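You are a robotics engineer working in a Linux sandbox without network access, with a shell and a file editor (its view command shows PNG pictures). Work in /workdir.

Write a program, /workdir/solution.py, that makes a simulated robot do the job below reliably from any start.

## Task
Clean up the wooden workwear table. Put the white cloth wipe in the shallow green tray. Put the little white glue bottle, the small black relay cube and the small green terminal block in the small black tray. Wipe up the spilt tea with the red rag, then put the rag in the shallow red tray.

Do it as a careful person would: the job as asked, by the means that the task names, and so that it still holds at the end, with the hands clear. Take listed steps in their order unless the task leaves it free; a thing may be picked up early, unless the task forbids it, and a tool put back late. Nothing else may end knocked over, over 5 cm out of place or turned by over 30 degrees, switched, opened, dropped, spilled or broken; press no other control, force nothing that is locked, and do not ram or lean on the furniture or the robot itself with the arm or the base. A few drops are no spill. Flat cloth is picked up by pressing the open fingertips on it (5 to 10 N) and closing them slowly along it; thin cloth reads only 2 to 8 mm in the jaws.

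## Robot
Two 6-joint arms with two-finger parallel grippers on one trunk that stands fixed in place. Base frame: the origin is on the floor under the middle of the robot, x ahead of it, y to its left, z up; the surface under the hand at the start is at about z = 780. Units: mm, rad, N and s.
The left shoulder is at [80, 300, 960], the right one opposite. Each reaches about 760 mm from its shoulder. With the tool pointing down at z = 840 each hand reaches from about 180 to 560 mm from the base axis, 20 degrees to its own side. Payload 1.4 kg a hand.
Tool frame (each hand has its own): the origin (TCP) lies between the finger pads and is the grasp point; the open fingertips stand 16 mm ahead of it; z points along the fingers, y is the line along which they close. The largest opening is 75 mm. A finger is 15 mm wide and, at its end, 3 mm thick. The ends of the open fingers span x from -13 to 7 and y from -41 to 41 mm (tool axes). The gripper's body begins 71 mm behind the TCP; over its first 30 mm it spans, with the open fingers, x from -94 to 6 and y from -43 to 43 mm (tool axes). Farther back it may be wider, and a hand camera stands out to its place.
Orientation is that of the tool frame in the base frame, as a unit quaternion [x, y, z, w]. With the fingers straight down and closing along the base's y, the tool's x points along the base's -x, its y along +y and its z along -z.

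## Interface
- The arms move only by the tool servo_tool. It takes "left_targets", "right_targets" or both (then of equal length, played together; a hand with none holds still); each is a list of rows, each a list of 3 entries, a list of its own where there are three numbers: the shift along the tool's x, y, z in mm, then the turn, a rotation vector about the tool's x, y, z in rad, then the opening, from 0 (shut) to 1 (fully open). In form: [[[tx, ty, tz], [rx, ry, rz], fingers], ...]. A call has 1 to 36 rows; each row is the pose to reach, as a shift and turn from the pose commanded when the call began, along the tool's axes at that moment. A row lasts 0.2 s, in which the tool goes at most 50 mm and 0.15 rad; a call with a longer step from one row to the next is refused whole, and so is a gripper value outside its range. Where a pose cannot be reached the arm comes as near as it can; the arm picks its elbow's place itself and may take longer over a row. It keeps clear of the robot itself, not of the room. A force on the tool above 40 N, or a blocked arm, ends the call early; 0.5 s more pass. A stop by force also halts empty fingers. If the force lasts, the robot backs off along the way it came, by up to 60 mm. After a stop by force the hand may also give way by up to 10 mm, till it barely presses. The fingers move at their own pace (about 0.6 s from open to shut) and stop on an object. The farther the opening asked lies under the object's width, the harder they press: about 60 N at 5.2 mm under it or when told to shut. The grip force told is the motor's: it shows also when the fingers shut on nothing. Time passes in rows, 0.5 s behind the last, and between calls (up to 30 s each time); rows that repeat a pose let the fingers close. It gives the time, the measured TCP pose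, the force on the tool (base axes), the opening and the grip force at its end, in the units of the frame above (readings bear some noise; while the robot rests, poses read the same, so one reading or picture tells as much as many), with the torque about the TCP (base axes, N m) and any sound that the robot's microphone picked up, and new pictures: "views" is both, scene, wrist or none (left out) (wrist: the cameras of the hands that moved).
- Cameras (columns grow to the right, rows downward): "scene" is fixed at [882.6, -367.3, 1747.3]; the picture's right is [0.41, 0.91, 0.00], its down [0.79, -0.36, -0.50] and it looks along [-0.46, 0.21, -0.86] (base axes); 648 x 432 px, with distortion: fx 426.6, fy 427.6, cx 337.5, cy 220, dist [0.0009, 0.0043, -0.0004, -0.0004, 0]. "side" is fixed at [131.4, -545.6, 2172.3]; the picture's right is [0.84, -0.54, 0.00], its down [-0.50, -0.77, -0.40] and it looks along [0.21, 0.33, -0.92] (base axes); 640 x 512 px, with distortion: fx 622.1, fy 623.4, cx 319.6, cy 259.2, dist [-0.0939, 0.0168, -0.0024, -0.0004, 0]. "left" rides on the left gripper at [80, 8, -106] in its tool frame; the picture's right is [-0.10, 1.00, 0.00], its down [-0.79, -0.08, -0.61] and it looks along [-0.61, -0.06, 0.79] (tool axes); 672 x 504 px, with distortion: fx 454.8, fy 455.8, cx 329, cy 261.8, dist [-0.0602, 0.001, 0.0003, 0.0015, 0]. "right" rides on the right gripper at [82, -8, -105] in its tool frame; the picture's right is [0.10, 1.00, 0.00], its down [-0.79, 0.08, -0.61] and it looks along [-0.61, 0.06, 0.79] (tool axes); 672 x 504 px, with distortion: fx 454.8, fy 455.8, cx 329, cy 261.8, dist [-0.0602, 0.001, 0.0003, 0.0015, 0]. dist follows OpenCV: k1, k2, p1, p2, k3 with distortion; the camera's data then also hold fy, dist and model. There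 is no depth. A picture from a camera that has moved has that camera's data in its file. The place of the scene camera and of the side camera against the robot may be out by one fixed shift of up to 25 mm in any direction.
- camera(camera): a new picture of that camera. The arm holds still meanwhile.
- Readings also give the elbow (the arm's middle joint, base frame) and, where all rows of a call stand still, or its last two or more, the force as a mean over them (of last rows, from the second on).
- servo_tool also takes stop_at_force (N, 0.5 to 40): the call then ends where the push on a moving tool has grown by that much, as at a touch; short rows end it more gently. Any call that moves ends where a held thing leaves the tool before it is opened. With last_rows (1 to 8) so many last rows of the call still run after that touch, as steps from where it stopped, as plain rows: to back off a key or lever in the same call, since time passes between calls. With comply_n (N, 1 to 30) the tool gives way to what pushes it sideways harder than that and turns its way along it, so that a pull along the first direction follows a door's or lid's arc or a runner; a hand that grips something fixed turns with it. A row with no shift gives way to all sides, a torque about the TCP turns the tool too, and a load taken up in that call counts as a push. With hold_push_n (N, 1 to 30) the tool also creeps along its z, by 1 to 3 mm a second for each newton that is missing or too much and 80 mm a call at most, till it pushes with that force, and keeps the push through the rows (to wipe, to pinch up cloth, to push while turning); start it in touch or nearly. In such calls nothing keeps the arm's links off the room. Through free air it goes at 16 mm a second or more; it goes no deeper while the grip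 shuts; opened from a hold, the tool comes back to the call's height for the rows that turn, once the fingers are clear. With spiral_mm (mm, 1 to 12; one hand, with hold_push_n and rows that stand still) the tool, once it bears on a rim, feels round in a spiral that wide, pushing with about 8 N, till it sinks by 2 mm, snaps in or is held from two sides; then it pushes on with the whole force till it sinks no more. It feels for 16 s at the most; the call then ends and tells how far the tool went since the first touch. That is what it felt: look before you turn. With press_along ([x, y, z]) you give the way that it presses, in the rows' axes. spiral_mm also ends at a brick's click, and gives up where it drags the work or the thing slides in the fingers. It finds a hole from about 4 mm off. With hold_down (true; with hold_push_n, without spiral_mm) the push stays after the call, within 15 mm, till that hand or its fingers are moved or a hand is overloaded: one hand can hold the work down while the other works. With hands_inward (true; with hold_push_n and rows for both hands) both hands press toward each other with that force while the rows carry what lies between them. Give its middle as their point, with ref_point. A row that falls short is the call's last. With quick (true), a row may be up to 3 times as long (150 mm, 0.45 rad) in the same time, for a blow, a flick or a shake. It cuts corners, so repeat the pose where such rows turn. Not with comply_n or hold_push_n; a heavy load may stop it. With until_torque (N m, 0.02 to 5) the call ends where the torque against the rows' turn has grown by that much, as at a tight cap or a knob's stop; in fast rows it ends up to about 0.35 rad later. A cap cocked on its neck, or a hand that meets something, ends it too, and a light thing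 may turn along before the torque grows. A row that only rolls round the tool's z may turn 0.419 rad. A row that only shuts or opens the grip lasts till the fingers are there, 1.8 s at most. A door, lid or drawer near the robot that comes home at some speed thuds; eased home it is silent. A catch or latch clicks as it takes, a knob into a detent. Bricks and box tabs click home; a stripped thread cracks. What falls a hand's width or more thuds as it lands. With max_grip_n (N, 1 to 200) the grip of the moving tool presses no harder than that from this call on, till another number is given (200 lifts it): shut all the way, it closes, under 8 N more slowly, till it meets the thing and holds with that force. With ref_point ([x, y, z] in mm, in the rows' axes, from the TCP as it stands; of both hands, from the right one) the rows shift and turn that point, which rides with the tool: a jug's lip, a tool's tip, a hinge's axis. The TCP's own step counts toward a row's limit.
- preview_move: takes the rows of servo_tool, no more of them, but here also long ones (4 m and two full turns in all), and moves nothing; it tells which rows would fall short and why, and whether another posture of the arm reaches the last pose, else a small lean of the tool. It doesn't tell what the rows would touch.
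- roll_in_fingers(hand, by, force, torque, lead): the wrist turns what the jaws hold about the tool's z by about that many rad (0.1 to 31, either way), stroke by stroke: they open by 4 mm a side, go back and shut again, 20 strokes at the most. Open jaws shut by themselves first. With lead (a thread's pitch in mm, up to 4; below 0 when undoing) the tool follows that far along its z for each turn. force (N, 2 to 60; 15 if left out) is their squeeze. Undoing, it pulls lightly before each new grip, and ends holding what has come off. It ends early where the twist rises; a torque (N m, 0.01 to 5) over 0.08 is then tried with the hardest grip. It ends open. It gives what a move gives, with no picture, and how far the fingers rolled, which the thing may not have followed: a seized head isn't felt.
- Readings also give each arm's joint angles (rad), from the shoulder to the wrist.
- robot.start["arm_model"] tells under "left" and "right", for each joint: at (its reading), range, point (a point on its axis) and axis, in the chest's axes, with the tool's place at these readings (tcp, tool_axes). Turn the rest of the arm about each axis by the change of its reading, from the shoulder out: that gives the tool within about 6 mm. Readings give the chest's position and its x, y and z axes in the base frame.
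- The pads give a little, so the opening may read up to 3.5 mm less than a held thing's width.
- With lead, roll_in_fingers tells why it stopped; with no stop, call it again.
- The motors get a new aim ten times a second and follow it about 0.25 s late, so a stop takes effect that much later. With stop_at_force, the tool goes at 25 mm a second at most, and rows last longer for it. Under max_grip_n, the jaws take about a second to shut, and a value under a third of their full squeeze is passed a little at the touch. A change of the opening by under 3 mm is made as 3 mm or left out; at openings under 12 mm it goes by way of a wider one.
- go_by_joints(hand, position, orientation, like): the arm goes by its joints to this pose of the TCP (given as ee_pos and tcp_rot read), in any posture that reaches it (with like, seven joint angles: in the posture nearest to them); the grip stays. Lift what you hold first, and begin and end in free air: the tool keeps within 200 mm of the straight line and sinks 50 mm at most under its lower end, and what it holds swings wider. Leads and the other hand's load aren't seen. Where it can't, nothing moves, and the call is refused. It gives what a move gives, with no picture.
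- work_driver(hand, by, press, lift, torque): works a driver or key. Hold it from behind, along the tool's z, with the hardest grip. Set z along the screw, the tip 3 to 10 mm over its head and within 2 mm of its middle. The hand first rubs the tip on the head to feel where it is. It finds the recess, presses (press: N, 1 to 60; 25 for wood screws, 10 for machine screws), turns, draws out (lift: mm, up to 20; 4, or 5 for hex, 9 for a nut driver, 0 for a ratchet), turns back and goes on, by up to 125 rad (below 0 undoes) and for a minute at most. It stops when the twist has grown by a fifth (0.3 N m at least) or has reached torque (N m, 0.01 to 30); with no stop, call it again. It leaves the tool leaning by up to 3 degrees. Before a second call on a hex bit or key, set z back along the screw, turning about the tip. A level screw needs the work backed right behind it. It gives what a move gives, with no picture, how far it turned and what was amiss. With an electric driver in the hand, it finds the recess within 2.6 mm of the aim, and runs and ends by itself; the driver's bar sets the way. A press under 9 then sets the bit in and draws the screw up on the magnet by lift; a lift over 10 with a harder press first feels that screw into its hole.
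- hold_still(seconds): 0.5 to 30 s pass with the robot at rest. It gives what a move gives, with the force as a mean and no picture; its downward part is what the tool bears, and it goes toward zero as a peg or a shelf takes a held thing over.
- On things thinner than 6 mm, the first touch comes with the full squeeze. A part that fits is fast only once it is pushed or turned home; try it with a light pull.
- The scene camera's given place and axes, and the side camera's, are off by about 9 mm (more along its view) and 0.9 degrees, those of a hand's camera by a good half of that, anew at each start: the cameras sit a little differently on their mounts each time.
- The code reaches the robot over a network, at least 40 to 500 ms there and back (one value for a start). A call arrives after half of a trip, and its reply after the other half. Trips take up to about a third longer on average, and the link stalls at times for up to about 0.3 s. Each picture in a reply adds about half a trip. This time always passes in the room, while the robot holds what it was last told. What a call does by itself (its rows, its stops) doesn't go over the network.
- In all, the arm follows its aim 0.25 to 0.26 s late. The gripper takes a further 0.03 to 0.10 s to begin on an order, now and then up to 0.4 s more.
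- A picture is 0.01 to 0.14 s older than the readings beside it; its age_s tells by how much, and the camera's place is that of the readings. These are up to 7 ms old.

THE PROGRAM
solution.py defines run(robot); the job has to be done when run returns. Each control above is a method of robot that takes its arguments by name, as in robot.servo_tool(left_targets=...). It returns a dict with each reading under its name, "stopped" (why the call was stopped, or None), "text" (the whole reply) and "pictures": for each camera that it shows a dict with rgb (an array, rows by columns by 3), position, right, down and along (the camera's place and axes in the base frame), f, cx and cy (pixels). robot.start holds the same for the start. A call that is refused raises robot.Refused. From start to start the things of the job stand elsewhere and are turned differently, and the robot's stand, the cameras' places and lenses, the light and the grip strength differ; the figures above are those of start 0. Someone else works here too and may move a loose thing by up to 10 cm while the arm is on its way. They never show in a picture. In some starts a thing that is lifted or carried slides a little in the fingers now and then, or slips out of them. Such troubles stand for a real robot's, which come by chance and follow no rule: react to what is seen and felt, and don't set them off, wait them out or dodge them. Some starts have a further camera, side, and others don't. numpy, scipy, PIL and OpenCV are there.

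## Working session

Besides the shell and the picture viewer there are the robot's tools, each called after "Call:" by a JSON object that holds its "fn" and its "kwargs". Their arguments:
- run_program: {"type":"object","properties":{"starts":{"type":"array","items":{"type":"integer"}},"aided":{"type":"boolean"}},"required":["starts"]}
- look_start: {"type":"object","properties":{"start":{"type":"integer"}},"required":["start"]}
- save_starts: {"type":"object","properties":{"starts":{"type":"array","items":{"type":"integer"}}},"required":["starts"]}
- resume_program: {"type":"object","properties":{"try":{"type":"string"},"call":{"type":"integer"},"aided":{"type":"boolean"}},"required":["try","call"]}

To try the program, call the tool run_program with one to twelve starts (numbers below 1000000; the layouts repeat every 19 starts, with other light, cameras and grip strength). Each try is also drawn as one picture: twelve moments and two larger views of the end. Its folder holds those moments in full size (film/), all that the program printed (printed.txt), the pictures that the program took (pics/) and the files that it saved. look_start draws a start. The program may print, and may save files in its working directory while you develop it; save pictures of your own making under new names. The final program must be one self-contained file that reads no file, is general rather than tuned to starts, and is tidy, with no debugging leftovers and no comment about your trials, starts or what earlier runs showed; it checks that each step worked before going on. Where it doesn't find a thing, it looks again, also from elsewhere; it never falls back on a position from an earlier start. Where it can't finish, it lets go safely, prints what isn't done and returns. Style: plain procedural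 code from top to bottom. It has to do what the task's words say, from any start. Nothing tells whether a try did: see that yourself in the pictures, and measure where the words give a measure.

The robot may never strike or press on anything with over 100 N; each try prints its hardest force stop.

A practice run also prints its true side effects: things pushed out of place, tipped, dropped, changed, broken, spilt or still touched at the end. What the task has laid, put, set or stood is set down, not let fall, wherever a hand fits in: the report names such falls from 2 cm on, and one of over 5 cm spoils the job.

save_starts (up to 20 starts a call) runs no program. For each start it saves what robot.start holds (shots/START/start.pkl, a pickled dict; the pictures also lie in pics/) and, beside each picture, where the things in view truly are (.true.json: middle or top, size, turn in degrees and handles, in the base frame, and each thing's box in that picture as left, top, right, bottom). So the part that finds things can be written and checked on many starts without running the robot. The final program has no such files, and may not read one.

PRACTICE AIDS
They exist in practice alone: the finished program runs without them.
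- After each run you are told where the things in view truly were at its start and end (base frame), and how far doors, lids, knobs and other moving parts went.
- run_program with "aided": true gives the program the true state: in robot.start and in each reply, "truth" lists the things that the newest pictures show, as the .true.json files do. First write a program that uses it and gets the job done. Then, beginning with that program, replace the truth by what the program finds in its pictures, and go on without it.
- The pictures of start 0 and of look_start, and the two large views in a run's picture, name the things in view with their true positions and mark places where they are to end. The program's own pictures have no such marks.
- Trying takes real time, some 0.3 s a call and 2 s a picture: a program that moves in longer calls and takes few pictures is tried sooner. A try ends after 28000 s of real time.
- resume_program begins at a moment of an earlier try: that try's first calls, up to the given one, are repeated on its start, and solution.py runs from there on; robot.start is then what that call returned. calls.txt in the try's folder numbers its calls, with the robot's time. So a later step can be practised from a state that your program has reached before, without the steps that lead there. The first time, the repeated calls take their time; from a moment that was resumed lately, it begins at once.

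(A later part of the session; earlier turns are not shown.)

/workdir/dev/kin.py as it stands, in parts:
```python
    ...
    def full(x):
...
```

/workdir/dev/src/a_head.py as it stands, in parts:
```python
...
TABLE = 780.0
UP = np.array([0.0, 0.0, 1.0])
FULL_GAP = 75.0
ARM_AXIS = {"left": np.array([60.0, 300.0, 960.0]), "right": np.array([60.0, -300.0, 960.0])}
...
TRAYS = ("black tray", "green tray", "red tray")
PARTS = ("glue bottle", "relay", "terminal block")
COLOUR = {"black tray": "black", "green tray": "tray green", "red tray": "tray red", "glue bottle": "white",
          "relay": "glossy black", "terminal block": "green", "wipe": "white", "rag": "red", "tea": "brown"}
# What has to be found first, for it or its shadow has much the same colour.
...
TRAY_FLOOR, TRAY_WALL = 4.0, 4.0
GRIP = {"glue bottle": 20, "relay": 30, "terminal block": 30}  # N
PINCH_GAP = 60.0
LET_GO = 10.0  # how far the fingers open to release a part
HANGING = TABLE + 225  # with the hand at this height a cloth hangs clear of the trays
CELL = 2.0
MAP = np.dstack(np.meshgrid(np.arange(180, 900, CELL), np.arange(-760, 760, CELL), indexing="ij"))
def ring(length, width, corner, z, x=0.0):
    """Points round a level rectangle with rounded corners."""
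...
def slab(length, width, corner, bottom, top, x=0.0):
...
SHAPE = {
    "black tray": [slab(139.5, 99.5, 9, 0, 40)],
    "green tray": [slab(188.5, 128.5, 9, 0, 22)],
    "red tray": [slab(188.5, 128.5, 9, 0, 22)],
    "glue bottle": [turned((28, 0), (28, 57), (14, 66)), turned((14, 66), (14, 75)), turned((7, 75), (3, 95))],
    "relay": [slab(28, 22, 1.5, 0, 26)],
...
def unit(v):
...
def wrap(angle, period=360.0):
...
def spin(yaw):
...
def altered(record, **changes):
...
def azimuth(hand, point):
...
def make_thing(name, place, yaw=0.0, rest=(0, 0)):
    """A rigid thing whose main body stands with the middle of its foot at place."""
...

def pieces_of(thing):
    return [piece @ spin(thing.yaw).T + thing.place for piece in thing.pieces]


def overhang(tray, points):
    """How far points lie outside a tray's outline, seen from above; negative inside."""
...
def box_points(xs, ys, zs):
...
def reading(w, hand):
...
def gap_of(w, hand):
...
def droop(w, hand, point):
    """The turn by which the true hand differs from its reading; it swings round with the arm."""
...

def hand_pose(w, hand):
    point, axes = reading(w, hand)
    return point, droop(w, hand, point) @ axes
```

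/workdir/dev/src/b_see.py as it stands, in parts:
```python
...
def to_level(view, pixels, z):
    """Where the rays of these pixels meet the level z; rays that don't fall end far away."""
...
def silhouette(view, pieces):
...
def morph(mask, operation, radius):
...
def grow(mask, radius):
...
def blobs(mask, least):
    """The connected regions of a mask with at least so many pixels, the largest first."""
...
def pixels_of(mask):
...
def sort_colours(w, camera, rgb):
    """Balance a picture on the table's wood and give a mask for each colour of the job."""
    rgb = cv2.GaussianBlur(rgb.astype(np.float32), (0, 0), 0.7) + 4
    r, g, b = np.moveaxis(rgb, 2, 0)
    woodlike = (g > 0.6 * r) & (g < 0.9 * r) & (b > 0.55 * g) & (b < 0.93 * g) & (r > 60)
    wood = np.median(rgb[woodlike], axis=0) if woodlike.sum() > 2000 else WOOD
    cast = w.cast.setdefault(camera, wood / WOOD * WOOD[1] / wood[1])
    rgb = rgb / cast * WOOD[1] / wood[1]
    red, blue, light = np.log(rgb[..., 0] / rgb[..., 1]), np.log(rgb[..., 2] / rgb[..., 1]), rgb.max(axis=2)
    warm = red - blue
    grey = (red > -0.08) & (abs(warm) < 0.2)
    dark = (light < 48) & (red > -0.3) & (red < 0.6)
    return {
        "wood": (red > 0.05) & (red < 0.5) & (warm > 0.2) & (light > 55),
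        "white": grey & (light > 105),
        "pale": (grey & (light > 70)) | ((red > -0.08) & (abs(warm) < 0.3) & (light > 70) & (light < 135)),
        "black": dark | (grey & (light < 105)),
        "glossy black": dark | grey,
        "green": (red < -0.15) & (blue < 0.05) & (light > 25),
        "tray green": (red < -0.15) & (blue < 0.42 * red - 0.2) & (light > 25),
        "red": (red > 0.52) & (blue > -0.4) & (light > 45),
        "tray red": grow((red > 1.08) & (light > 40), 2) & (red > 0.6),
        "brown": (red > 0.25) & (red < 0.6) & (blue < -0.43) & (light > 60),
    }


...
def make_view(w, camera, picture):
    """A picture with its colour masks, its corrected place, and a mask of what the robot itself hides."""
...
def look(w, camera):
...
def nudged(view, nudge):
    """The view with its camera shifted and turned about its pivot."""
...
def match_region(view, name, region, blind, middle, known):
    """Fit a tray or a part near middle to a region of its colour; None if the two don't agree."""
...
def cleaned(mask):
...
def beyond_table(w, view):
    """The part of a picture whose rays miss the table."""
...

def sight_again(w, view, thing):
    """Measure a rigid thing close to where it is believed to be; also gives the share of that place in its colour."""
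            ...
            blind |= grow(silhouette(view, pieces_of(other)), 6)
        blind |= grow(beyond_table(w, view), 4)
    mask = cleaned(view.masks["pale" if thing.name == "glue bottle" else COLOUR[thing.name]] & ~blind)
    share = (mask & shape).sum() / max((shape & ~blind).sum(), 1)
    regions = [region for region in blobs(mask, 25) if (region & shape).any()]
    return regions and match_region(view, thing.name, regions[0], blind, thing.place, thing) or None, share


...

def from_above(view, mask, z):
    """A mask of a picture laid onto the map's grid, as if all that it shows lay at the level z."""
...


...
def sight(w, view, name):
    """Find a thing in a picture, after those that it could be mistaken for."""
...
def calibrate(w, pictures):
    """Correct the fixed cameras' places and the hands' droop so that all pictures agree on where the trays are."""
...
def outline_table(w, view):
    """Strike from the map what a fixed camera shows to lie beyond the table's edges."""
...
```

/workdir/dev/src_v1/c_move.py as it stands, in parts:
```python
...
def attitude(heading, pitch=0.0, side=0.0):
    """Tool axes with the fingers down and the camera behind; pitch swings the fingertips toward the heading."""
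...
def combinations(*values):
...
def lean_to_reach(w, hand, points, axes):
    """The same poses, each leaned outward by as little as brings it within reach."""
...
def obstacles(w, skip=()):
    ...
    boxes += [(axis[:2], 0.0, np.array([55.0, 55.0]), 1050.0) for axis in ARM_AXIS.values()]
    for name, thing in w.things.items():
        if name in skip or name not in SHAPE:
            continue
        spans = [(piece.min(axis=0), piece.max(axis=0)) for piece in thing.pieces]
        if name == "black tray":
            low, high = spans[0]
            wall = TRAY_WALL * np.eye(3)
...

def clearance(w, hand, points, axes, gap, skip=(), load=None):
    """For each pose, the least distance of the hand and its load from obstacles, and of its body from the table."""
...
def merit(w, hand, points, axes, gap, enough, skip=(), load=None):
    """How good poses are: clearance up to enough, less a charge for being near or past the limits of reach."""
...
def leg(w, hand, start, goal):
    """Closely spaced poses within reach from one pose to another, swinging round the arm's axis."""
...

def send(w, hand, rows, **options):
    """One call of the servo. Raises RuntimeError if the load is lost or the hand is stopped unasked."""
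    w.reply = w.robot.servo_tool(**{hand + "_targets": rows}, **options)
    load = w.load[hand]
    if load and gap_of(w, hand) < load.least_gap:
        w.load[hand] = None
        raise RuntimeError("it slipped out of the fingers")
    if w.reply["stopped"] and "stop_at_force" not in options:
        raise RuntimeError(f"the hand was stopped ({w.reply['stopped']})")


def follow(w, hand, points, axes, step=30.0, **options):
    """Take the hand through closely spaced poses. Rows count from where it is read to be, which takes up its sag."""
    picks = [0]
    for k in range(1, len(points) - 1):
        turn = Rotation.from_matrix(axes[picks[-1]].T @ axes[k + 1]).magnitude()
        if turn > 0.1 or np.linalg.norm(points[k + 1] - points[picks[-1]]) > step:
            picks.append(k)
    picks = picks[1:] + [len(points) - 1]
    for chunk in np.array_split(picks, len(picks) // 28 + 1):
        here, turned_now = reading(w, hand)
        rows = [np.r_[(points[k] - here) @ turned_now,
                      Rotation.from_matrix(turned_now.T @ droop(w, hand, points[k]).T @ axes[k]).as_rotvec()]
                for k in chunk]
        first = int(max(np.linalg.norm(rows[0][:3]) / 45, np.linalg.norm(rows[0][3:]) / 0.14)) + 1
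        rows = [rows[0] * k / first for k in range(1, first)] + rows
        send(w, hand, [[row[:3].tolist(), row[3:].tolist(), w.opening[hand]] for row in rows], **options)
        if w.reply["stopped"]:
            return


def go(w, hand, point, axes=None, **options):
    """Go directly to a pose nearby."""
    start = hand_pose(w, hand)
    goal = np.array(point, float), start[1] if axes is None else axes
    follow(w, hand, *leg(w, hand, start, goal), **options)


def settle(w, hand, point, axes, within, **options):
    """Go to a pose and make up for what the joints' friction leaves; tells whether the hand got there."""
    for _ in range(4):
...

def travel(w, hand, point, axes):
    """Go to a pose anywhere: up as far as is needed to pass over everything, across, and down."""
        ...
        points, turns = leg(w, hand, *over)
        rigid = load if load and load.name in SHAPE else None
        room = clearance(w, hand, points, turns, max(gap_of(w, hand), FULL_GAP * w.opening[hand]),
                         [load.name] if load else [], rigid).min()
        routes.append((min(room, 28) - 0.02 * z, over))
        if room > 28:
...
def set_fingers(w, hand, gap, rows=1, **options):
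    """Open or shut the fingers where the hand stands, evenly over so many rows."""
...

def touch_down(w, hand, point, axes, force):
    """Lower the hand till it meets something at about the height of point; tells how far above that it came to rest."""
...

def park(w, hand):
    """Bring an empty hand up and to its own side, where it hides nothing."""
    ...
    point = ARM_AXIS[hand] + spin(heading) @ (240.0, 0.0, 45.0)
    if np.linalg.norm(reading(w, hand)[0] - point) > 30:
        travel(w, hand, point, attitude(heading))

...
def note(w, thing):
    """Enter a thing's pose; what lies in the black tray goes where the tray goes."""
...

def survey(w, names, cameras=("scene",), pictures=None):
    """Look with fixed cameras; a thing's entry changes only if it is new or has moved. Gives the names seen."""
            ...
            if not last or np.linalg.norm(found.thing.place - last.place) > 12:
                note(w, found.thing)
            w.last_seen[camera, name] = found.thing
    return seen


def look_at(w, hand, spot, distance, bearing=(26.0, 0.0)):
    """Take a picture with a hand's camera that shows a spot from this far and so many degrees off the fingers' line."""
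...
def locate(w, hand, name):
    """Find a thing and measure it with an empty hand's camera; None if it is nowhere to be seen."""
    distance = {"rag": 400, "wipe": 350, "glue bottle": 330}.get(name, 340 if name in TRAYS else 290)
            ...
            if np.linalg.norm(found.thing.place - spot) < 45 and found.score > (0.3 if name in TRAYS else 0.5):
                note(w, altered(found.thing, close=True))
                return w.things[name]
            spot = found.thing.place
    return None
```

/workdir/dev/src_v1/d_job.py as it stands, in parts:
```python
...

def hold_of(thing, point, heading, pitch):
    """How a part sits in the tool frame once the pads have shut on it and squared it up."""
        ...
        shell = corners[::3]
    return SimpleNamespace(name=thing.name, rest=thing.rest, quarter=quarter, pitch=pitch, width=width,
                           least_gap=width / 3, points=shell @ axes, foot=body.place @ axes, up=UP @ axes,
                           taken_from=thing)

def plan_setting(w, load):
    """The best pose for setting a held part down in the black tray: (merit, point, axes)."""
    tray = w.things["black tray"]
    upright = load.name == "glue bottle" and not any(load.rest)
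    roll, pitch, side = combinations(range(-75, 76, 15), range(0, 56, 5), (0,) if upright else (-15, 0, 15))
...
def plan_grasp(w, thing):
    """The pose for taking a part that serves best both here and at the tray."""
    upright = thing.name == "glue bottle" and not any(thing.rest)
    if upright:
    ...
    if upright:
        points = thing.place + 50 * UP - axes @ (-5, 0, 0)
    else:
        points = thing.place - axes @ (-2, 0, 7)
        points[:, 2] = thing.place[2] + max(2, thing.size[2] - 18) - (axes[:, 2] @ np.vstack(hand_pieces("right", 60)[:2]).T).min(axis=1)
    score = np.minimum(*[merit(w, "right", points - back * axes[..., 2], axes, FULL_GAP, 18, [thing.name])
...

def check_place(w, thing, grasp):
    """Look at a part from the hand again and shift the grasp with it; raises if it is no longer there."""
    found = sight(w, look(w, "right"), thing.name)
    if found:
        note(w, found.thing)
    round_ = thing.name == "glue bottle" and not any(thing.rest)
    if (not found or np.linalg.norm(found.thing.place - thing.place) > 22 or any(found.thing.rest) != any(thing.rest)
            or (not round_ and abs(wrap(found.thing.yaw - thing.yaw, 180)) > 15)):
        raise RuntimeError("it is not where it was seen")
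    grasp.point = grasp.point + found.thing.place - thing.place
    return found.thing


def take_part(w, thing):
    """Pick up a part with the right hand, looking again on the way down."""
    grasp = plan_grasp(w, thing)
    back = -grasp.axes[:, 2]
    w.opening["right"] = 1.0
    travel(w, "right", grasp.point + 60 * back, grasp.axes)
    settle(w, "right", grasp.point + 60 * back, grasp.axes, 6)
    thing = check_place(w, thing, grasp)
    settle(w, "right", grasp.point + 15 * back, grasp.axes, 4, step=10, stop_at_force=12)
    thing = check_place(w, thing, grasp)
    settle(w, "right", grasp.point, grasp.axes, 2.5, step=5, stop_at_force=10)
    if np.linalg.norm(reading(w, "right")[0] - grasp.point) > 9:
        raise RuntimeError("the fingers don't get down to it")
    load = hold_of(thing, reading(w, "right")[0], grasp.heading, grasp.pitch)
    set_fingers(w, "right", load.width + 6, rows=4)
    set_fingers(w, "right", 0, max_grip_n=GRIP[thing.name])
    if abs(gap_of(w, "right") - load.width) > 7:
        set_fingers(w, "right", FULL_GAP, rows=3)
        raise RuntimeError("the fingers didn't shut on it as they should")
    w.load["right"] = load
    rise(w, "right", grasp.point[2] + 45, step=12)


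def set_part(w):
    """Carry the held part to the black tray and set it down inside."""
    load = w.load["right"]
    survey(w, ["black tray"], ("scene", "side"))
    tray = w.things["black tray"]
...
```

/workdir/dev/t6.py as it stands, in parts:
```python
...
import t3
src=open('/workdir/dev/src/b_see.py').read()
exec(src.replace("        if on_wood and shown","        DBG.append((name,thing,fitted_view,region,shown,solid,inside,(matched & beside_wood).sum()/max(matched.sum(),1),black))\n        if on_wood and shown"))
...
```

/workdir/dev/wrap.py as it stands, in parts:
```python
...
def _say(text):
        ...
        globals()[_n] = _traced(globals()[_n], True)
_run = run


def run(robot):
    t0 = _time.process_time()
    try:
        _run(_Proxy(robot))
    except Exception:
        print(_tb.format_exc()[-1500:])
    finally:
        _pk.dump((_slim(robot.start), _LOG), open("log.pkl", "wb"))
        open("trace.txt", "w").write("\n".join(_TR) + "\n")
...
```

View /workdir/dev/m.png

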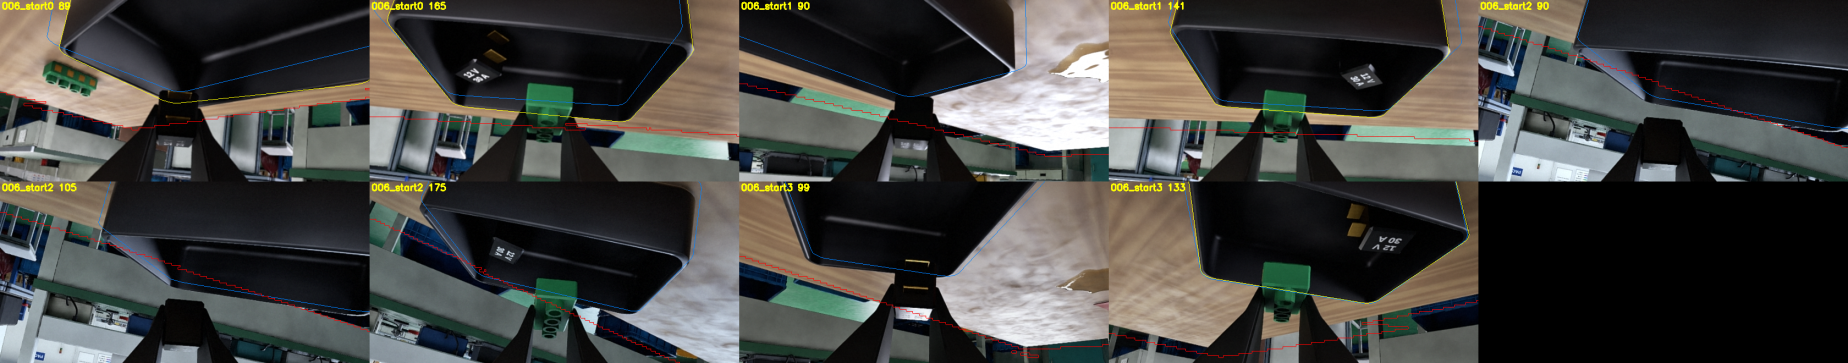

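```bash
cd /workdir/dev; python3 - <<'E'
s=open('src/a_head.py').read()
s=s.replace('''def hand_pose(w, hand):
    point, axes = reading(w, hand)
    return point, droop(w, hand, point) @ axes
''','''def hand_pose(w, hand):
    point, axes = reading(w, hand)
    return point - w.sag[hand] * UP, droop(w, hand, point) @ axes


def tcp(w, hand):
    return hand_pose(w, hand)[0]
''')
s=s.replace('''def pieces_of(thing):
''','''def heap_in(tray, name):
    """The room that a cloth takes up in a tray."""
    return altered(tray, name=name, pieces=[slab(*tray.size[:2] - 20, 9, 0, 45)])


def pieces_of(thing):
''')
s=s.replace('''PARTS = ("glue bottle", "relay", "terminal block")
''','''PARTS = ("glue bottle", "relay", "terminal block")
HOME = {"wipe": "green tray", "rag": "red tray"}
''')
s=s.replace('HANGING = TABLE','TRIES = 8\nHANGING = TABLE')
open('src/a_head.py','w').write(s)

s=open('src/b_see.py').read()
s=s.replace('''        blind |= grow(beyond_table(w, view), 4)
''','''        blind |= grow(beyond_table(w, view), 4)
    else:
        tray = w.things["black tray"]
        wall = silhouette(view, [pieces_of(tray)[0]]) & ~mouth_of(view, tray, 0)
        blind |= grow(wall, 5) | grow(beyond_table(w, view), 4) & ~mouth_of(view, tray, 0)
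''')
s=s.replace('''def sight_again(''','''def mouth_of(view, tray, inset):
    """The part of a picture that shows the inside of a tray."""
    return silhouette(view, [ring(*tray.size[:2] - 2 * inset, 5, tray.size[2]) @ spin(tray.yaw).T + tray.place])


def sight_again(''')
s=s.replace('''def from_above(''','''def map_area(cells):
    return cells.sum() * CELL ** 2


def from_above(''')
s=s.replace('''        "brown":''','''        "print or brass": (grey & (light > 95)) | ((red > 0.15) & (blue < -0.55) & (light > 50)),
        "brown":''')
open('src/b_see.py','w').write(s)

s=open('src/c_move.py').read()
s=s.replace('''        if name in skip or name not in SHAPE:
            continue''','''        if name in skip or "pieces" not in vars(thing):
            continue''')
s=s.replace('''        if name == "black tray":
            low, high = spans[0]''','''        if name in TRAYS:
            low, high = spans[0]''')
a=s.index('def send(');b=s.index('def travel(')
s=s[:a]+'''def send(w, hand, rows, **options):
    """One call of the servo. Raises RuntimeError if it is refused or stopped, or if the load is lost."""
    try:
        w.reply = w.robot.servo_tool(**{hand + "_targets": rows}, **options)
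    except w.robot.Refused as refusal:
        raise RuntimeError(f"a move was refused ({refusal})")
    load = w.load[hand]
    if load and gap_of(w, hand) < load.least_gap:
        w.load[hand] = None
        raise RuntimeError("it slipped out of the fingers")
    if w.reply["stopped"]:
        raise RuntimeError(f"the hand was stopped ({w.reply['stopped']})")


def follow(w, hand, points, axes, step=30.0, **options):
    """Take the hand through closely spaced poses. Rows count from where it is, which takes up the joints' give."""
    picks = [0]
    for k in range(1, len(points) - 1):
        turn = Rotation.from_matrix(axes[picks[-1]].T @ axes[k + 1]).magnitude()
        if turn > 0.1 or np.linalg.norm(points[k + 1] - points[picks[-1]]) > step:
            picks.append(k)
    picks = picks[1:] + [len(points) - 1]
    for chunk in np.array_split(picks, len(picks) // 28 + 1):
        here, read = tcp(w, hand), reading(w, hand)[1]
        rows = [np.r_[(points[k] - here) @ read,
                      Rotation.from_matrix(read.T @ droop(w, hand, points[k]).T @ axes[k]).as_rotvec()]
                for k in chunk]
        first = int(max(np.linalg.norm(rows[0][:3]) / 45, np.linalg.norm(rows[0][3:]) / 0.14)) + 1
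        rows = [rows[0] * k / first for k in range(1, first)] + rows
        send(w, hand, [[row[:3].tolist(), row[3:].tolist(), w.opening[hand]] for row in rows], **options)


def go(w, hand, point, axes, step=30.0):
    """Go directly to a pose nearby."""
    follow(w, hand, *leg(w, hand, hand_pose(w, hand), (np.array(point, float), axes)), step)


def settle(w, hand, point, axes, within, step=30.0):
    """Go to a pose and make up for what the joints' friction leaves; gives the distance that remains."""
    for _ in range(4):
        if np.linalg.norm(tcp(w, hand) - point) > within:
            go(w, hand, point, axes, step)
    return np.linalg.norm(tcp(w, hand) - point)


def rise(w, hand, z, step):
    point, axes = hand_pose(w, hand)
    for _ in range(3):
        if tcp(w, hand)[2] < z - 15:
            go(w, hand, (*point[:2], z), axes, step)


'''+s[b:]
s=s.replace('''        rigid = load if load and load.name in SHAPE else None
        room = clearance(w, hand, points, turns, max(gap_of(w, hand), FULL_GAP * w.opening[hand]),
                         [load.name] if load else [], rigid).min()
''','''        room = clearance(w, hand, points, turns, max(gap_of(w, hand), FULL_GAP * w.opening[hand]),
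                         [load.name] if load else [], load).min()
''')
a=s.index('def touch_down(');b=s.index('def park(')
s=s[:a]+'''def touch_down(w, hand, point, axes):
    """Lower the hand till it no longer follows, about at point; tells how far above that it came to rest.

    The joints are so soft that a step against something firm adds only a few newtons.
    """
    go(w, hand, point + 10 * UP, axes, step=8)
    stalls = 0
    for _ in range(12):
        before = tcp(w, hand)[2]
        go(w, hand, (*point[:2], before - 7), axes, step=4)
        above = tcp(w, hand)[2] - point[2]
        stalls = stalls + 1 if before - tcp(w, hand)[2] < 2.5 else 0
        if stalls >= (1 if above < 2 else 2 if above < 8 else 3) or above < -10:
            break
    return above


'''+s[b:]
s=s.replace('''    if np.linalg.norm(reading(w, hand)[0] - point) > 30:
        travel''','''    if np.linalg.norm(tcp(w, hand) - point) > 30:
        travel''')
a=s.index('def survey(');b=s.index('def look_at(')
s=s[:a]+'''def survey(w, names, pictures=None):
    """Look with the fixed cameras; a rigid thing's entry changes only if it has moved. Gives the names seen."""
    seen = set()
    for camera in w.correction:
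        if seen >= set(names):
            break
        view = make_view(w, camera, pictures[camera]) if pictures else look(w, camera)
        for name in [n for n in names if n not in seen]:
            found = sight(w, view, name)
            if not found or found.score < (0.33 if name in SHAPE else 0.6):
                continue
            seen.add(name)
            last = w.last_seen.get((camera, name), w.things.get(name))
            if not last or name not in SHAPE or np.linalg.norm(found.thing.place - last.place) > 12:
                note(w, found.thing)
            w.last_seen[camera, name] = found.thing
    return seen


'''+s[b:]
s=s.replace('''                note(w, altered(found.thing, close=True))
                return w.things[name]
''','''                note(w, found.thing)
                return found.thing
''')
s=s.replace('''    """Find a thing and measure it with an empty hand's camera; None if it is nowhere to be seen."""''','''    """Find a thing and measure it with a hand's camera; None if it is nowhere to be seen."""''')
s=s.rstrip('\n')+'''


def find(w, hand, name):
    """Find a thing with the fixed cameras, the hand being out of their way, or else with the hand's camera."""
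    park(w, hand)
    return w.things[name] if survey(w, [name]) else locate(w, hand, name)


'''
open('src/c_move.py','w').write(s)

s=open('src/d_job.py').read()
head=s[:s.index('def check_place(')]
head=head.replace('''    return SimpleNamespace(name=thing.name, rest=thing.rest, quarter=quarter, pitch=pitch, width=width,
                           least_gap=width / 3, points=shell @ axes, foot=body.place @ axes, up=UP @ axes,
                           taken_from=thing)''','''    return SimpleNamespace(name=thing.name, rest=thing.rest, quarter=quarter, pitch=pitch, width=width,
                           least_gap=width / 3, points=shell @ axes, foot=body.place @ axes, up=UP @ axes,
                           taken_at=(point, attitude(heading, pitch)))''')
head=head.replace('''thing.place[2] + max(2, thing.size[2] - 18) - (axes''','''thing.place[2] + (7 if thing.name == "relay" else 1) - (axes''')
head=head.replace('points = thing.place + 50 * UP','points = thing.place + 48 * UP')
body='''def check_place(w, thing, grasp):
    """Look at a part from the hand again and shift the grasp with it; raises if it is no longer there."""
    found, share = sight_again(w, look(w, "right"), thing)
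    if not found and share > 0.55:
        return thing
    if (not found or np.linalg.norm(found.thing.place - thing.place) > 22 or any(found.thing.rest) != any(thing.rest)
            or (not upright_bottle(thing) and abs(wrap(found.thing.yaw - thing.yaw, 180)) > 15)):
        raise RuntimeError("it is not where it was seen")
    note(w, found.thing)
    w.sag["right"] = np.clip(w.sag["right"] - found.nudge[2], -8, 12)
    grasp.point = grasp.point + found.thing.place - thing.place
    return found.thing


def take_part(w, thing):
    """Pick up a part with the right hand, looking again on the way down."""
    grasp = plan_grasp(w, thing)
    back = -grasp.axes[:, 2]
    w.opening["right"] = 1.0
    travel(w, "right", grasp.point + 60 * back, grasp.axes)
    settle(w, "right", grasp.point + 60 * back, grasp.axes, 8)
    thing = check_place(w, thing, grasp)
    settle(w, "right", grasp.point + 22 * back, grasp.axes, 5, step=10)
    thing = check_place(w, thing, grasp)
    if settle(w, "right", grasp.point, grasp.axes, 3, step=6) > 9:
        raise RuntimeError("the fingers don't get down to it")
    load = hold_of(thing, tcp(w, "right"), grasp.heading, grasp.pitch)
    set_fingers(w, "right", load.width + 6, rows=4)
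    set_fingers(w, "right", 0, max_grip_n=GRIP[thing.name])
    if abs(gap_of(w, "right") - load.width) > 7:
        set_fingers(w, "right", FULL_GAP, rows=3)
        raise RuntimeError("the fingers didn't shut on it as they should")
    w.load["right"] = load
    rise(w, "right", grasp.point[2] + 45, step=12)


def let_go(w, hand):
    """Take the weight of the hand off what it has set down, open the fingers a little and draw them up."""
    here, axes = hand_pose(w, hand)
    go(w, hand, here + 8 * UP, axes)
    set_fingers(w, hand, gap_of(w, hand) + LET_GO, rows=4)
    rise(w, hand, here[2] + 75, step=10)


def set_part(w):
    """Carry the held part to the black tray and set it down inside."""
    load = w.load["right"]
    survey(w, ["black tray"])
    tray = locate(w, "right", "black tray")
    if not tray:
        raise RuntimeError("the black tray is nowhere to be seen")
    _, point, axes = plan_setting(w, load)
    travel(w, "right", point + 62 * UP, axes)
    settle(w, "right", point + 55 * UP, axes, 5)
    survey(w, ["black tray"])
    if w.things["black tray"] is not tray or sight_again(w, look(w, "right"), tray)[1] < 0.75:
        raise RuntimeError("the black tray has moved")
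    above = touch_down(w, "right", point, axes)
    here, axes = hand_pose(w, "right")
    foot = np.r_[(here + axes @ load.foot)[:2], TABLE + TRAY_FLOOR]
    if above > 16:
        w.bumps.append((foot[:2], 0.0, np.array([6.0, 6.0]), foot[2] + above))
        raise RuntimeError("it meets something above the tray's floor")
    heading = np.degrees(np.arctan2(-axes[0, 1], axes[1, 1]))
    note(w, make_thing(load.name, foot, heading + load.quarter, load.rest))
    let_go(w, "right")


def shows_in_tray(w, view, name):
    """Tell whether a picture shows a part in the black tray, and enter how it lies there."""
    found = sight(w, view, "black tray")
    if found:
        view = nudged(view, found.nudge)
        if view.camera in ARM_AXIS:
            note(w, found.thing)
    tray = found.thing if found else w.things["black tray"]
    colour, least = {"glue bottle": ("white", 300), "relay": ("print or brass", 15),
                     "terminal block": ("green", 60)}[name]
    pixel = np.linalg.norm(tray.place - view.place) / view.lens[0, 0]
    others = [piece for other in PARTS if other in w.done for piece in pieces_of(w.things[other])]
    blind = view.hidden | ~mouth_of(view, tray, 5)
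    if name == "relay":
        blind |= grow(silhouette(view, others), 5 / pixel)
    mask = view.masks[colour] & ~blind
    if mask.sum() * pixel ** 2 < least:
        return False
    thing = w.things[name]
    middle = np.r_[to_level(view, [np.median(pixels_of(mask), axis=0)], TABLE + 25)[0, :2], TABLE + TRAY_FLOOR]
    if thing.place[2] == TABLE or (mask & grow(silhouette(view, pieces_of(thing)), 8 / pixel)).sum() < 0.6 * mask.sum():
        found = name != "relay" and match_region(view, name, mask, blind, middle, None)
        note(w, found.thing if found else make_thing(name, middle, tray.yaw))
    elif name != "relay" and view.camera in ARM_AXIS:
        found, _ = sight_again(w, view, thing)
        if found:
            note(w, found.thing)
    return True


def in_black_tray(w, name):
    """Look into the black tray with the hand's camera and, if need be, with the fixed ones."""
    if "black tray" not in w.things or name not in w.things:
        return False
    if shows_in_tray(w, look_at(w, "right", w.things["black tray"].place + 15 * UP, 300), name):
        return True
    park(w, "right")
    return any(shows_in_tray(w, look(w, camera), name) for camera in w.correction)


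def put_part(w, name, tried):
    """One try at bringing a part into the black tray; tells whether it is seen to lie there."""
    if not w.load["right"]:
        seen = survey(w, [n for n in TRAYS + PARTS if n not in w.done])
        if tried and name not in seen and in_black_tray(w, name):
            return True
        thing = locate(w, "right", name)
        if not thing:
            return in_black_tray(w, name)
        take_part(w, thing)
    set_part(w)
    if not in_black_tray(w, name):
        raise RuntimeError("it doesn't show in the black tray")
    return True


# ---------------------------------------------------------------- cloth and tea

def plan_pinch(w, hand, cloth):
    """A pose for pinching a cloth near its middle; the fingers close along a folded one, to catch both layers."""
    folded = cloth.size[0] > 1.5 * cloth.size[1]
    skew, flip, pitch, along, across = combinations(range(-20, 21, 10) if folded else range(-90, 90, 15), (-90, 90),
                                                    range(-10, 41, 10), (-20, -10, 0, 10, 20), (-10, 0, 10))
    heading = cloth.yaw + flip + skew
    axes = attitude(heading, pitch)
    points = cloth.place + np.c_[along, across, np.full(len(along), 2.0)] @ spin(cloth.yaw).T - axes @ (0, 0, 15)
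    score = merit(w, hand, points, axes, PINCH_GAP, 28, [cloth.name])
    score -= 0.3 * abs(pitch) + 0.25 * np.hypot(along, across) + 0.2 * abs(skew) * folded
    best = np.argmax(score - 0.02 * abs(wrap(heading - azimuth(hand, cloth.place))))
    return points[best], axes[best]


def press(w, hand, force):
    """The servo's options for keeping a push straight down."""
    return {"hold_push_n": force, "press_along": (-UP @ hand_pose(w, hand)[1]).tolist()}


def check_cloth(w, hand, cloth):
    """Raise if the hand's camera shows bare table well within the patch that a cloth is believed to cover."""
    view = look(w, hand)
    core = ~grow(~cloth.patch, 18 / CELL) & from_above(view, ~view.hidden, TABLE)
    if (core & from_above(view, view.masks["wood"] & ~view.masks[COLOUR[cloth.name]], TABLE)).sum() > 0.12 * core.sum():
        raise RuntimeError("it is not where it was seen")


def take_cloth(w, hand, cloth):
    """Press the open fingertips on a cloth, close them slowly along it and lift it till it hangs."""
    point, axes = plan_pinch(w, hand, cloth)
    w.opening[hand] = PINCH_GAP / FULL_GAP
    travel(w, hand, point + 100 * UP, axes)
    settle(w, hand, point + 50 * UP, axes, 8, step=15)
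    if "patch" in vars(cloth):
        check_cloth(w, hand, cloth)
    if touch_down(w, hand, point, axes) > 25:
        raise RuntimeError("the fingers don't get down to it")
    set_fingers(w, hand, PINCH_GAP, rows=3, **press(w, hand, 7))
    set_fingers(w, hand, 0, rows=12, max_grip_n=200, **press(w, hand, 7))
    w.load[hand] = SimpleNamespace(name=cloth.name, least_gap=0.5, points=np.zeros((0, 3)), pitch=0.0,
                                   taken_at=(point + 15 * UP, axes))
    rise(w, hand, TABLE + 70, step=10)
    rise(w, hand, HANGING, step=20)


def lay_cloth(w, hand, offset):
    """Lower the hanging cloth into its tray, this far from the middle, and let go of it."""
    name = w.load[hand].name
    survey(w, [HOME[name]])
    tray = w.things[HOME[name]]
    heading = tray.yaw + (90 if name == "wipe" else 0)
    axes = attitude(azimuth(hand, tray.place) + wrap(heading - azimuth(hand, tray.place), 180))
    point = tray.place + offset
    travel(w, hand, (*point[:2], HANGING), axes)
    survey(w, [tray.name])
    if w.things[tray.name] is not tray:
        raise RuntimeError(f"the {tray.name} has moved")
    go(w, hand, point + 90 * UP, axes, step=14)
    settle(w, hand, point + 40 * UP, axes, 6, step=10)
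    set_fingers(w, hand, 32, rows=3)
    rise(w, hand, TABLE + 150, step=15)
    w.things[name] = heap_in(tray, name)


def cloth_at_tray(w, hand, name):
    """Tell from the fixed cameras whether a cloth lies in its tray, and give the places where it sticks out."""
    park(w, hand)
    inside, outside = False, np.zeros(w.table.shape, bool)
    for camera in w.correction:
        view = look(w, camera)
        tray = w.last_seen.get((camera, HOME[name]), w.things[HOME[name]])
        room = grow(silhouette(view, pieces_of(tray) + pieces_of(heap_in(tray, name))), 3)
        colour = view.masks[COLOUR[name]] & ~view.hidden
        inside |= map_area(from_above(view, colour & ~view.masks["tray red"] & room, TABLE + 20)) > 2500
        joined = [region for region in blobs(cleaned(colour), 50) if (region & room).any()]
        if joined:
            outside |= from_above(view, np.any(joined, axis=0) & ~room, TABLE + 5)
    outside = morph(outside & w.table, cv2.MORPH_OPEN, 2)
    return inside, MAP[outside] if map_area(outside) > 400 else MAP[:0, 0]


def put_cloth(w, hand, name, tried):
    """One try at bringing a cloth into its tray; tells whether it is seen to lie there."""
    if HOME[name] not in w.things and not find(w, hand, HOME[name]):
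        return False
    offset = np.zeros(3)
    if not w.load[hand]:
        inside, outside = cloth_at_tray(w, hand, name) if tried else (False, ())
        tray = w.things[HOME[name]]
        if inside and len(outside) == 0:
            w.things[name] = heap_in(tray, name)
            return True
        if inside and len(outside) * CELL ** 2 < 8000:
            outward = unit(np.r_[outside.mean(axis=0), TABLE] - tray.place)
            cloth = altered(tray, name=name, place=tray.place + 20 * outward + 8 * UP, size=np.ones(3))
            offset = -10 * outward
        else:
            cloth = find(w, hand, name)
        if not cloth:
            return False
        take_cloth(w, hand, cloth)
    lay_cloth(w, hand, offset)
    inside, outside = cloth_at_tray(w, hand, name)
    if not inside or len(outside):
        raise RuntimeError(f"it doesn't lie wholly in the {HOME[name]}")
    return True


def mop(w, wet):
    """Draw the rag to and fro over the wet points, in lanes that run round the left arm's axis."""
    middle = np.r_[wet.mean(axis=0), TABLE]
    frame = spin(azimuth("left", middle))
    local = (wet - middle[:2]) @ frame[:2, :2]
    low, high = local.min(axis=0) - (10, 40), local.max(axis=0) + (10, 45)
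    farthest = middle + frame @ (high[0] + 10, 0, 17)
    axes = lean_to_reach(w, "left", farthest[None], attitude([azimuth("left", middle)]))[0]
    path = []
    for k, lane in enumerate(np.linspace(low[0], high[0], 2 * int((high[0] - low[0]) / 36) + 2)):
        stroke = middle + box_points((lane,), np.linspace(high[1], low[1], 30)[::(-1) ** k], (0,)) @ frame.T
        free = np.all([overhang(w.things[tray], stroke) > 25 for tray in TRAYS if tray in w.things], axis=0)
        stroke += 4 * UP - axes @ (0, 0, 15)
        path.append(stroke[free & (clearance(w, "left", stroke, np.tile(axes, (len(stroke), 1, 1)), 5) > 12)])
    path = np.vstack(path)
    if len(path) < 2:
        raise RuntimeError("there is no room to mop")
    travel(w, "left", (*path[0, :2], HANGING - 25), axes)
    go(w, "left", path[0] + 40 * UP, axes, step=16)
    touch_down(w, "left", path[0], axes)
    steps = [np.linspace(a, b, int(np.linalg.norm(b - a) / 4) + 1, endpoint=False) for a, b in zip(path, path[1:])]
    for part in np.array_split(np.vstack(steps), 3):
        part[:, 2] = tcp(w, "left")[2]
        follow(w, "left", part, np.tile(axes, (len(part), 1, 1)), step=16, **press(w, "left", 3))
    rise(w, "left", TABLE + 70, step=15)
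    rise(w, "left", HANGING - 25, step=20)


def tea_left(w):
    """Take the rag aside and look for what is left of the tea; gives the wet points."""
    tea = w.things["tea"]
    travel(w, "left", (*(tea.place + (-120, 230, 0))[:2], HANGING), attitude(0))
    views = [look(w, "scene"), look_at(w, "right", tea.place, 330)]
    park(w, "right")
    wet = np.zeros(w.table.shape, bool)
    for view in views:
        things = [piece for thing in w.things.values() if "pieces" in vars(thing) for piece in pieces_of(thing)]
        stain = cleaned(view.masks["brown"]) & ~view.hidden & ~grow(silhouette(view, things), 6)
        wet |= from_above(view, stain, TABLE) & grow(tea.patch, 35 / CELL)
    return MAP[wet] if map_area(wet) > 40 else MAP[:0, 0]


def wipe_up_tea(w):
    """One try at mopping up the tea with the rag; tells whether the table is seen to be dry."""
    if not w.load["left"]:
        if "tea" not in w.things and not find(w, "left", "tea"):
            return False
        survey(w, TRAYS)
        rag = find(w, "left", "rag")
        if not rag:
            return False
        take_cloth(w, "left", rag)
    wet = MAP[w.things["tea"].patch]
    for _ in range(4):
        mop(w, wet)
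        wet = tea_left(w)
        if len(wet) == 0:
            return True
    return False


# ---------------------------------------------------------------- the job

def recover(w, hand):
    """After a trouble, take the hand up clear of things; fingers that hold nothing open a little first."""
    if not w.load[hand] and gap_of(w, hand) < 35:
        set_fingers(w, hand, gap_of(w, hand) + LET_GO)
    rise(w, hand, min(tcp(w, hand)[2] + 75, 920), step=15)


def put_back(w, hand):
    """Set down what a hand still holds where it was taken from."""
    point, axes = w.load[hand].taken_at
    travel(w, hand, point + 60 * UP, axes)
    touch_down(w, hand, point, axes)
    let_go(w, hand)


def carry_out(w, hand, name):
    """Do one step of the job, trying again after each trouble; tells whether it is done."""
    for tried in range(TRIES):
        try:
            if tried:
                recover(w, hand)
            if name == "tea":
                return wipe_up_tea(w)
            return put_part(w, name, tried) if name in PARTS else put_cloth(w, hand, name, tried)
        except RuntimeError as trouble:
            print(f"{name}: {trouble}")
    return False


def clear_hand(w, hand, go_home):
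    """Leave a hand empty and clear of things."""
    for _ in range(3):
        try:
            recover(w, hand)
            if w.load[hand]:
                put_back(w, hand)
            if go_home:
                park(w, hand)
            return
        except RuntimeError as trouble:
            print(f"{hand} hand: {trouble}")


def new_world(robot):
    start = robot.start
    return SimpleNamespace(
        robot=robot, reply=start, things={}, last_seen={}, bumps=[], done=[], cast={},
        table=np.ones(MAP.shape[:2], bool), droop={hand: np.zeros(3) for hand in ARM_AXIS},
        sag={hand: 2.0 for hand in ARM_AXIS}, mount={hand: [] for hand in ARM_AXIS},
        load={hand: None for hand in ARM_AXIS}, opening={hand: 1.0 for hand in ARM_AXIS},
        correction={camera: (np.zeros(3), np.eye(3)) for camera in ("scene", "side") if camera in start["pictures"]})


def get_ready(w):
    """Calibrate the cameras and find what is on the table, the bottle closely, as it is easily knocked over."""
    pictures = w.robot.start["pictures"]
    calibrated = calibrate(w, pictures)
    outline_table(w, make_view(w, "scene", pictures["scene"]))
    survey(w, list(COLOUR), pictures)
    for hand, tray in (("left", "red tray"), ("right", "green tray")):
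        if hand not in calibrated and locate(w, hand, tray):
            calibrate(w, {camera: w.robot.camera(camera=camera)["pictures"][camera] for camera in (*w.correction, hand)})
        park(w, hand)
    w.last_seen.clear()
    survey(w, list(COLOUR))
    locate(w, "right", "glue bottle")


def run(robot):
    w = new_world(robot)
    try:
        get_ready(w)
    except RuntimeError as trouble:
        print(f"first look: {trouble}")
    for hand, names in (("right", ("wipe",) + PARTS), ("left", ("tea", "rag"))):
        for name in names:
            if carry_out(w, hand, name):
                w.done.append(name)
            elif name != "tea":
                clear_hand(w, hand, go_home=False)
        clear_hand(w, hand, go_home=True)
    undone = [name for name in ("wipe", *PARTS, "tea", "rag") if name not in w.done]
    print("Not done: " + ", ".join(undone) if undone else "All done.")
'''
head=head.replace('''def hold_of(''','''def upright_bottle(thing):
    return thing.name == "glue bottle" and not any(thing.rest)


def hold_of(''')
head=head.replace('upright = load.name == "glue bottle" and not any(load.rest)','upright = upright_bottle(load)').replace('upright = thing.name == "glue bottle" and not any(thing.rest)','upright = upright_bottle(thing)')
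open('src/d_job.py','w').write(head+body)
s=open('src/c_move.py').read()
s=s.replace('''    for name, thing in w.things.items():
        if name in skip or "pieces"''','''    boxes += w.bumps
    for name, thing in w.things.items():
        if name in skip or "pieces"''')
open('src/c_move.py','w').write(s)
s=open('wrap.py').read()
s=s.replace('''_run = run
''','''_run = run
_let_go = let_go


def let_go(w, hand):
    if "truth" in w.robot.start:
        for t in w.reply.get("truth") or []:
            if t["name"] in ("glue bottle", "relay", "four-way terminal block", "black parts tray") and "centre" in t:
                _say(f"TRUTH before let_go {t['name']} {t['centre']} yaw {t['yaw']} tilt {t.get('tilt')} z {t.get('foot_top_z')}")
    _let_go(w, hand)
''')
open('wrap.py','w').write(s)
E
cat > build.sh <<'E'
#!/bin/bash
# build.sh [final]
cd /workdir/dev
join() { cat src/a_head.py src/b_see.py src/c_move.py src/d_job.py; }
if [ "$1" = final ]; then join > ../solution.py; else
{ join; echo; echo; echo '# ==== development'; echo '_LOUD = "put_cloth put_part wipe_up_tea locate find look_at survey take_part set_part take_cloth lay_cloth mop travel settle touch_down rise park recover check_place in_black_tray check_cloth calibrate note tea_left cloth_at_tray put_back let_go check_hold".split()'
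echo '_QUIET = "sight_rigid sight_flat sight_again plan_grasp plan_pinch shows_in_tray".split()'; cat wrap.py; } > ../solution.py; fi
python3 -m py_compile ../solution.py && wc -l ../solution.py; rm -rf ../__pycache__
E
./build.sh; python3 -m pyflakes ../solution.py 2>&1 | head
```

```text
1436 ../solution.py
python3.13: No module named pyflakes
```

```bash
cd /workdir; wc -l dev/src/*.py; cat dev/build.sh
```

```text
  179 dev/src/a_head.py
  392 dev/src/b_see.py
  284 dev/src/c_move.py
  458 dev/src/d_job.py
 1313 total
#!/bin/bash
# build.sh [final]
cd /workdir/dev
join() { cat src/a_head.py src/b_see.py src/c_move.py src/d_job.py; }
if [ "$1" = final ]; then join > ../solution.py; else
{ join; echo; echo; echo '# ==== development'; echo '_LOUD = "put_cloth put_part wipe_up_tea locate find look_at survey take_part set_part take_cloth lay_cloth mop travel settle touch_down rise park recover check_place in_black_tray check_cloth calibrate note tea_left cloth_at_tray put_back let_go check_hold".split()'
echo '_QUIET = "sight_rigid sight_flat sight_again plan_grasp plan_pinch shows_in_tray".split()'; cat wrap.py; } > ../solution.py; fi
python3 -m py_compile ../solution.py && wc -l ../solution.py; rm -rf ../__pycache__
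```

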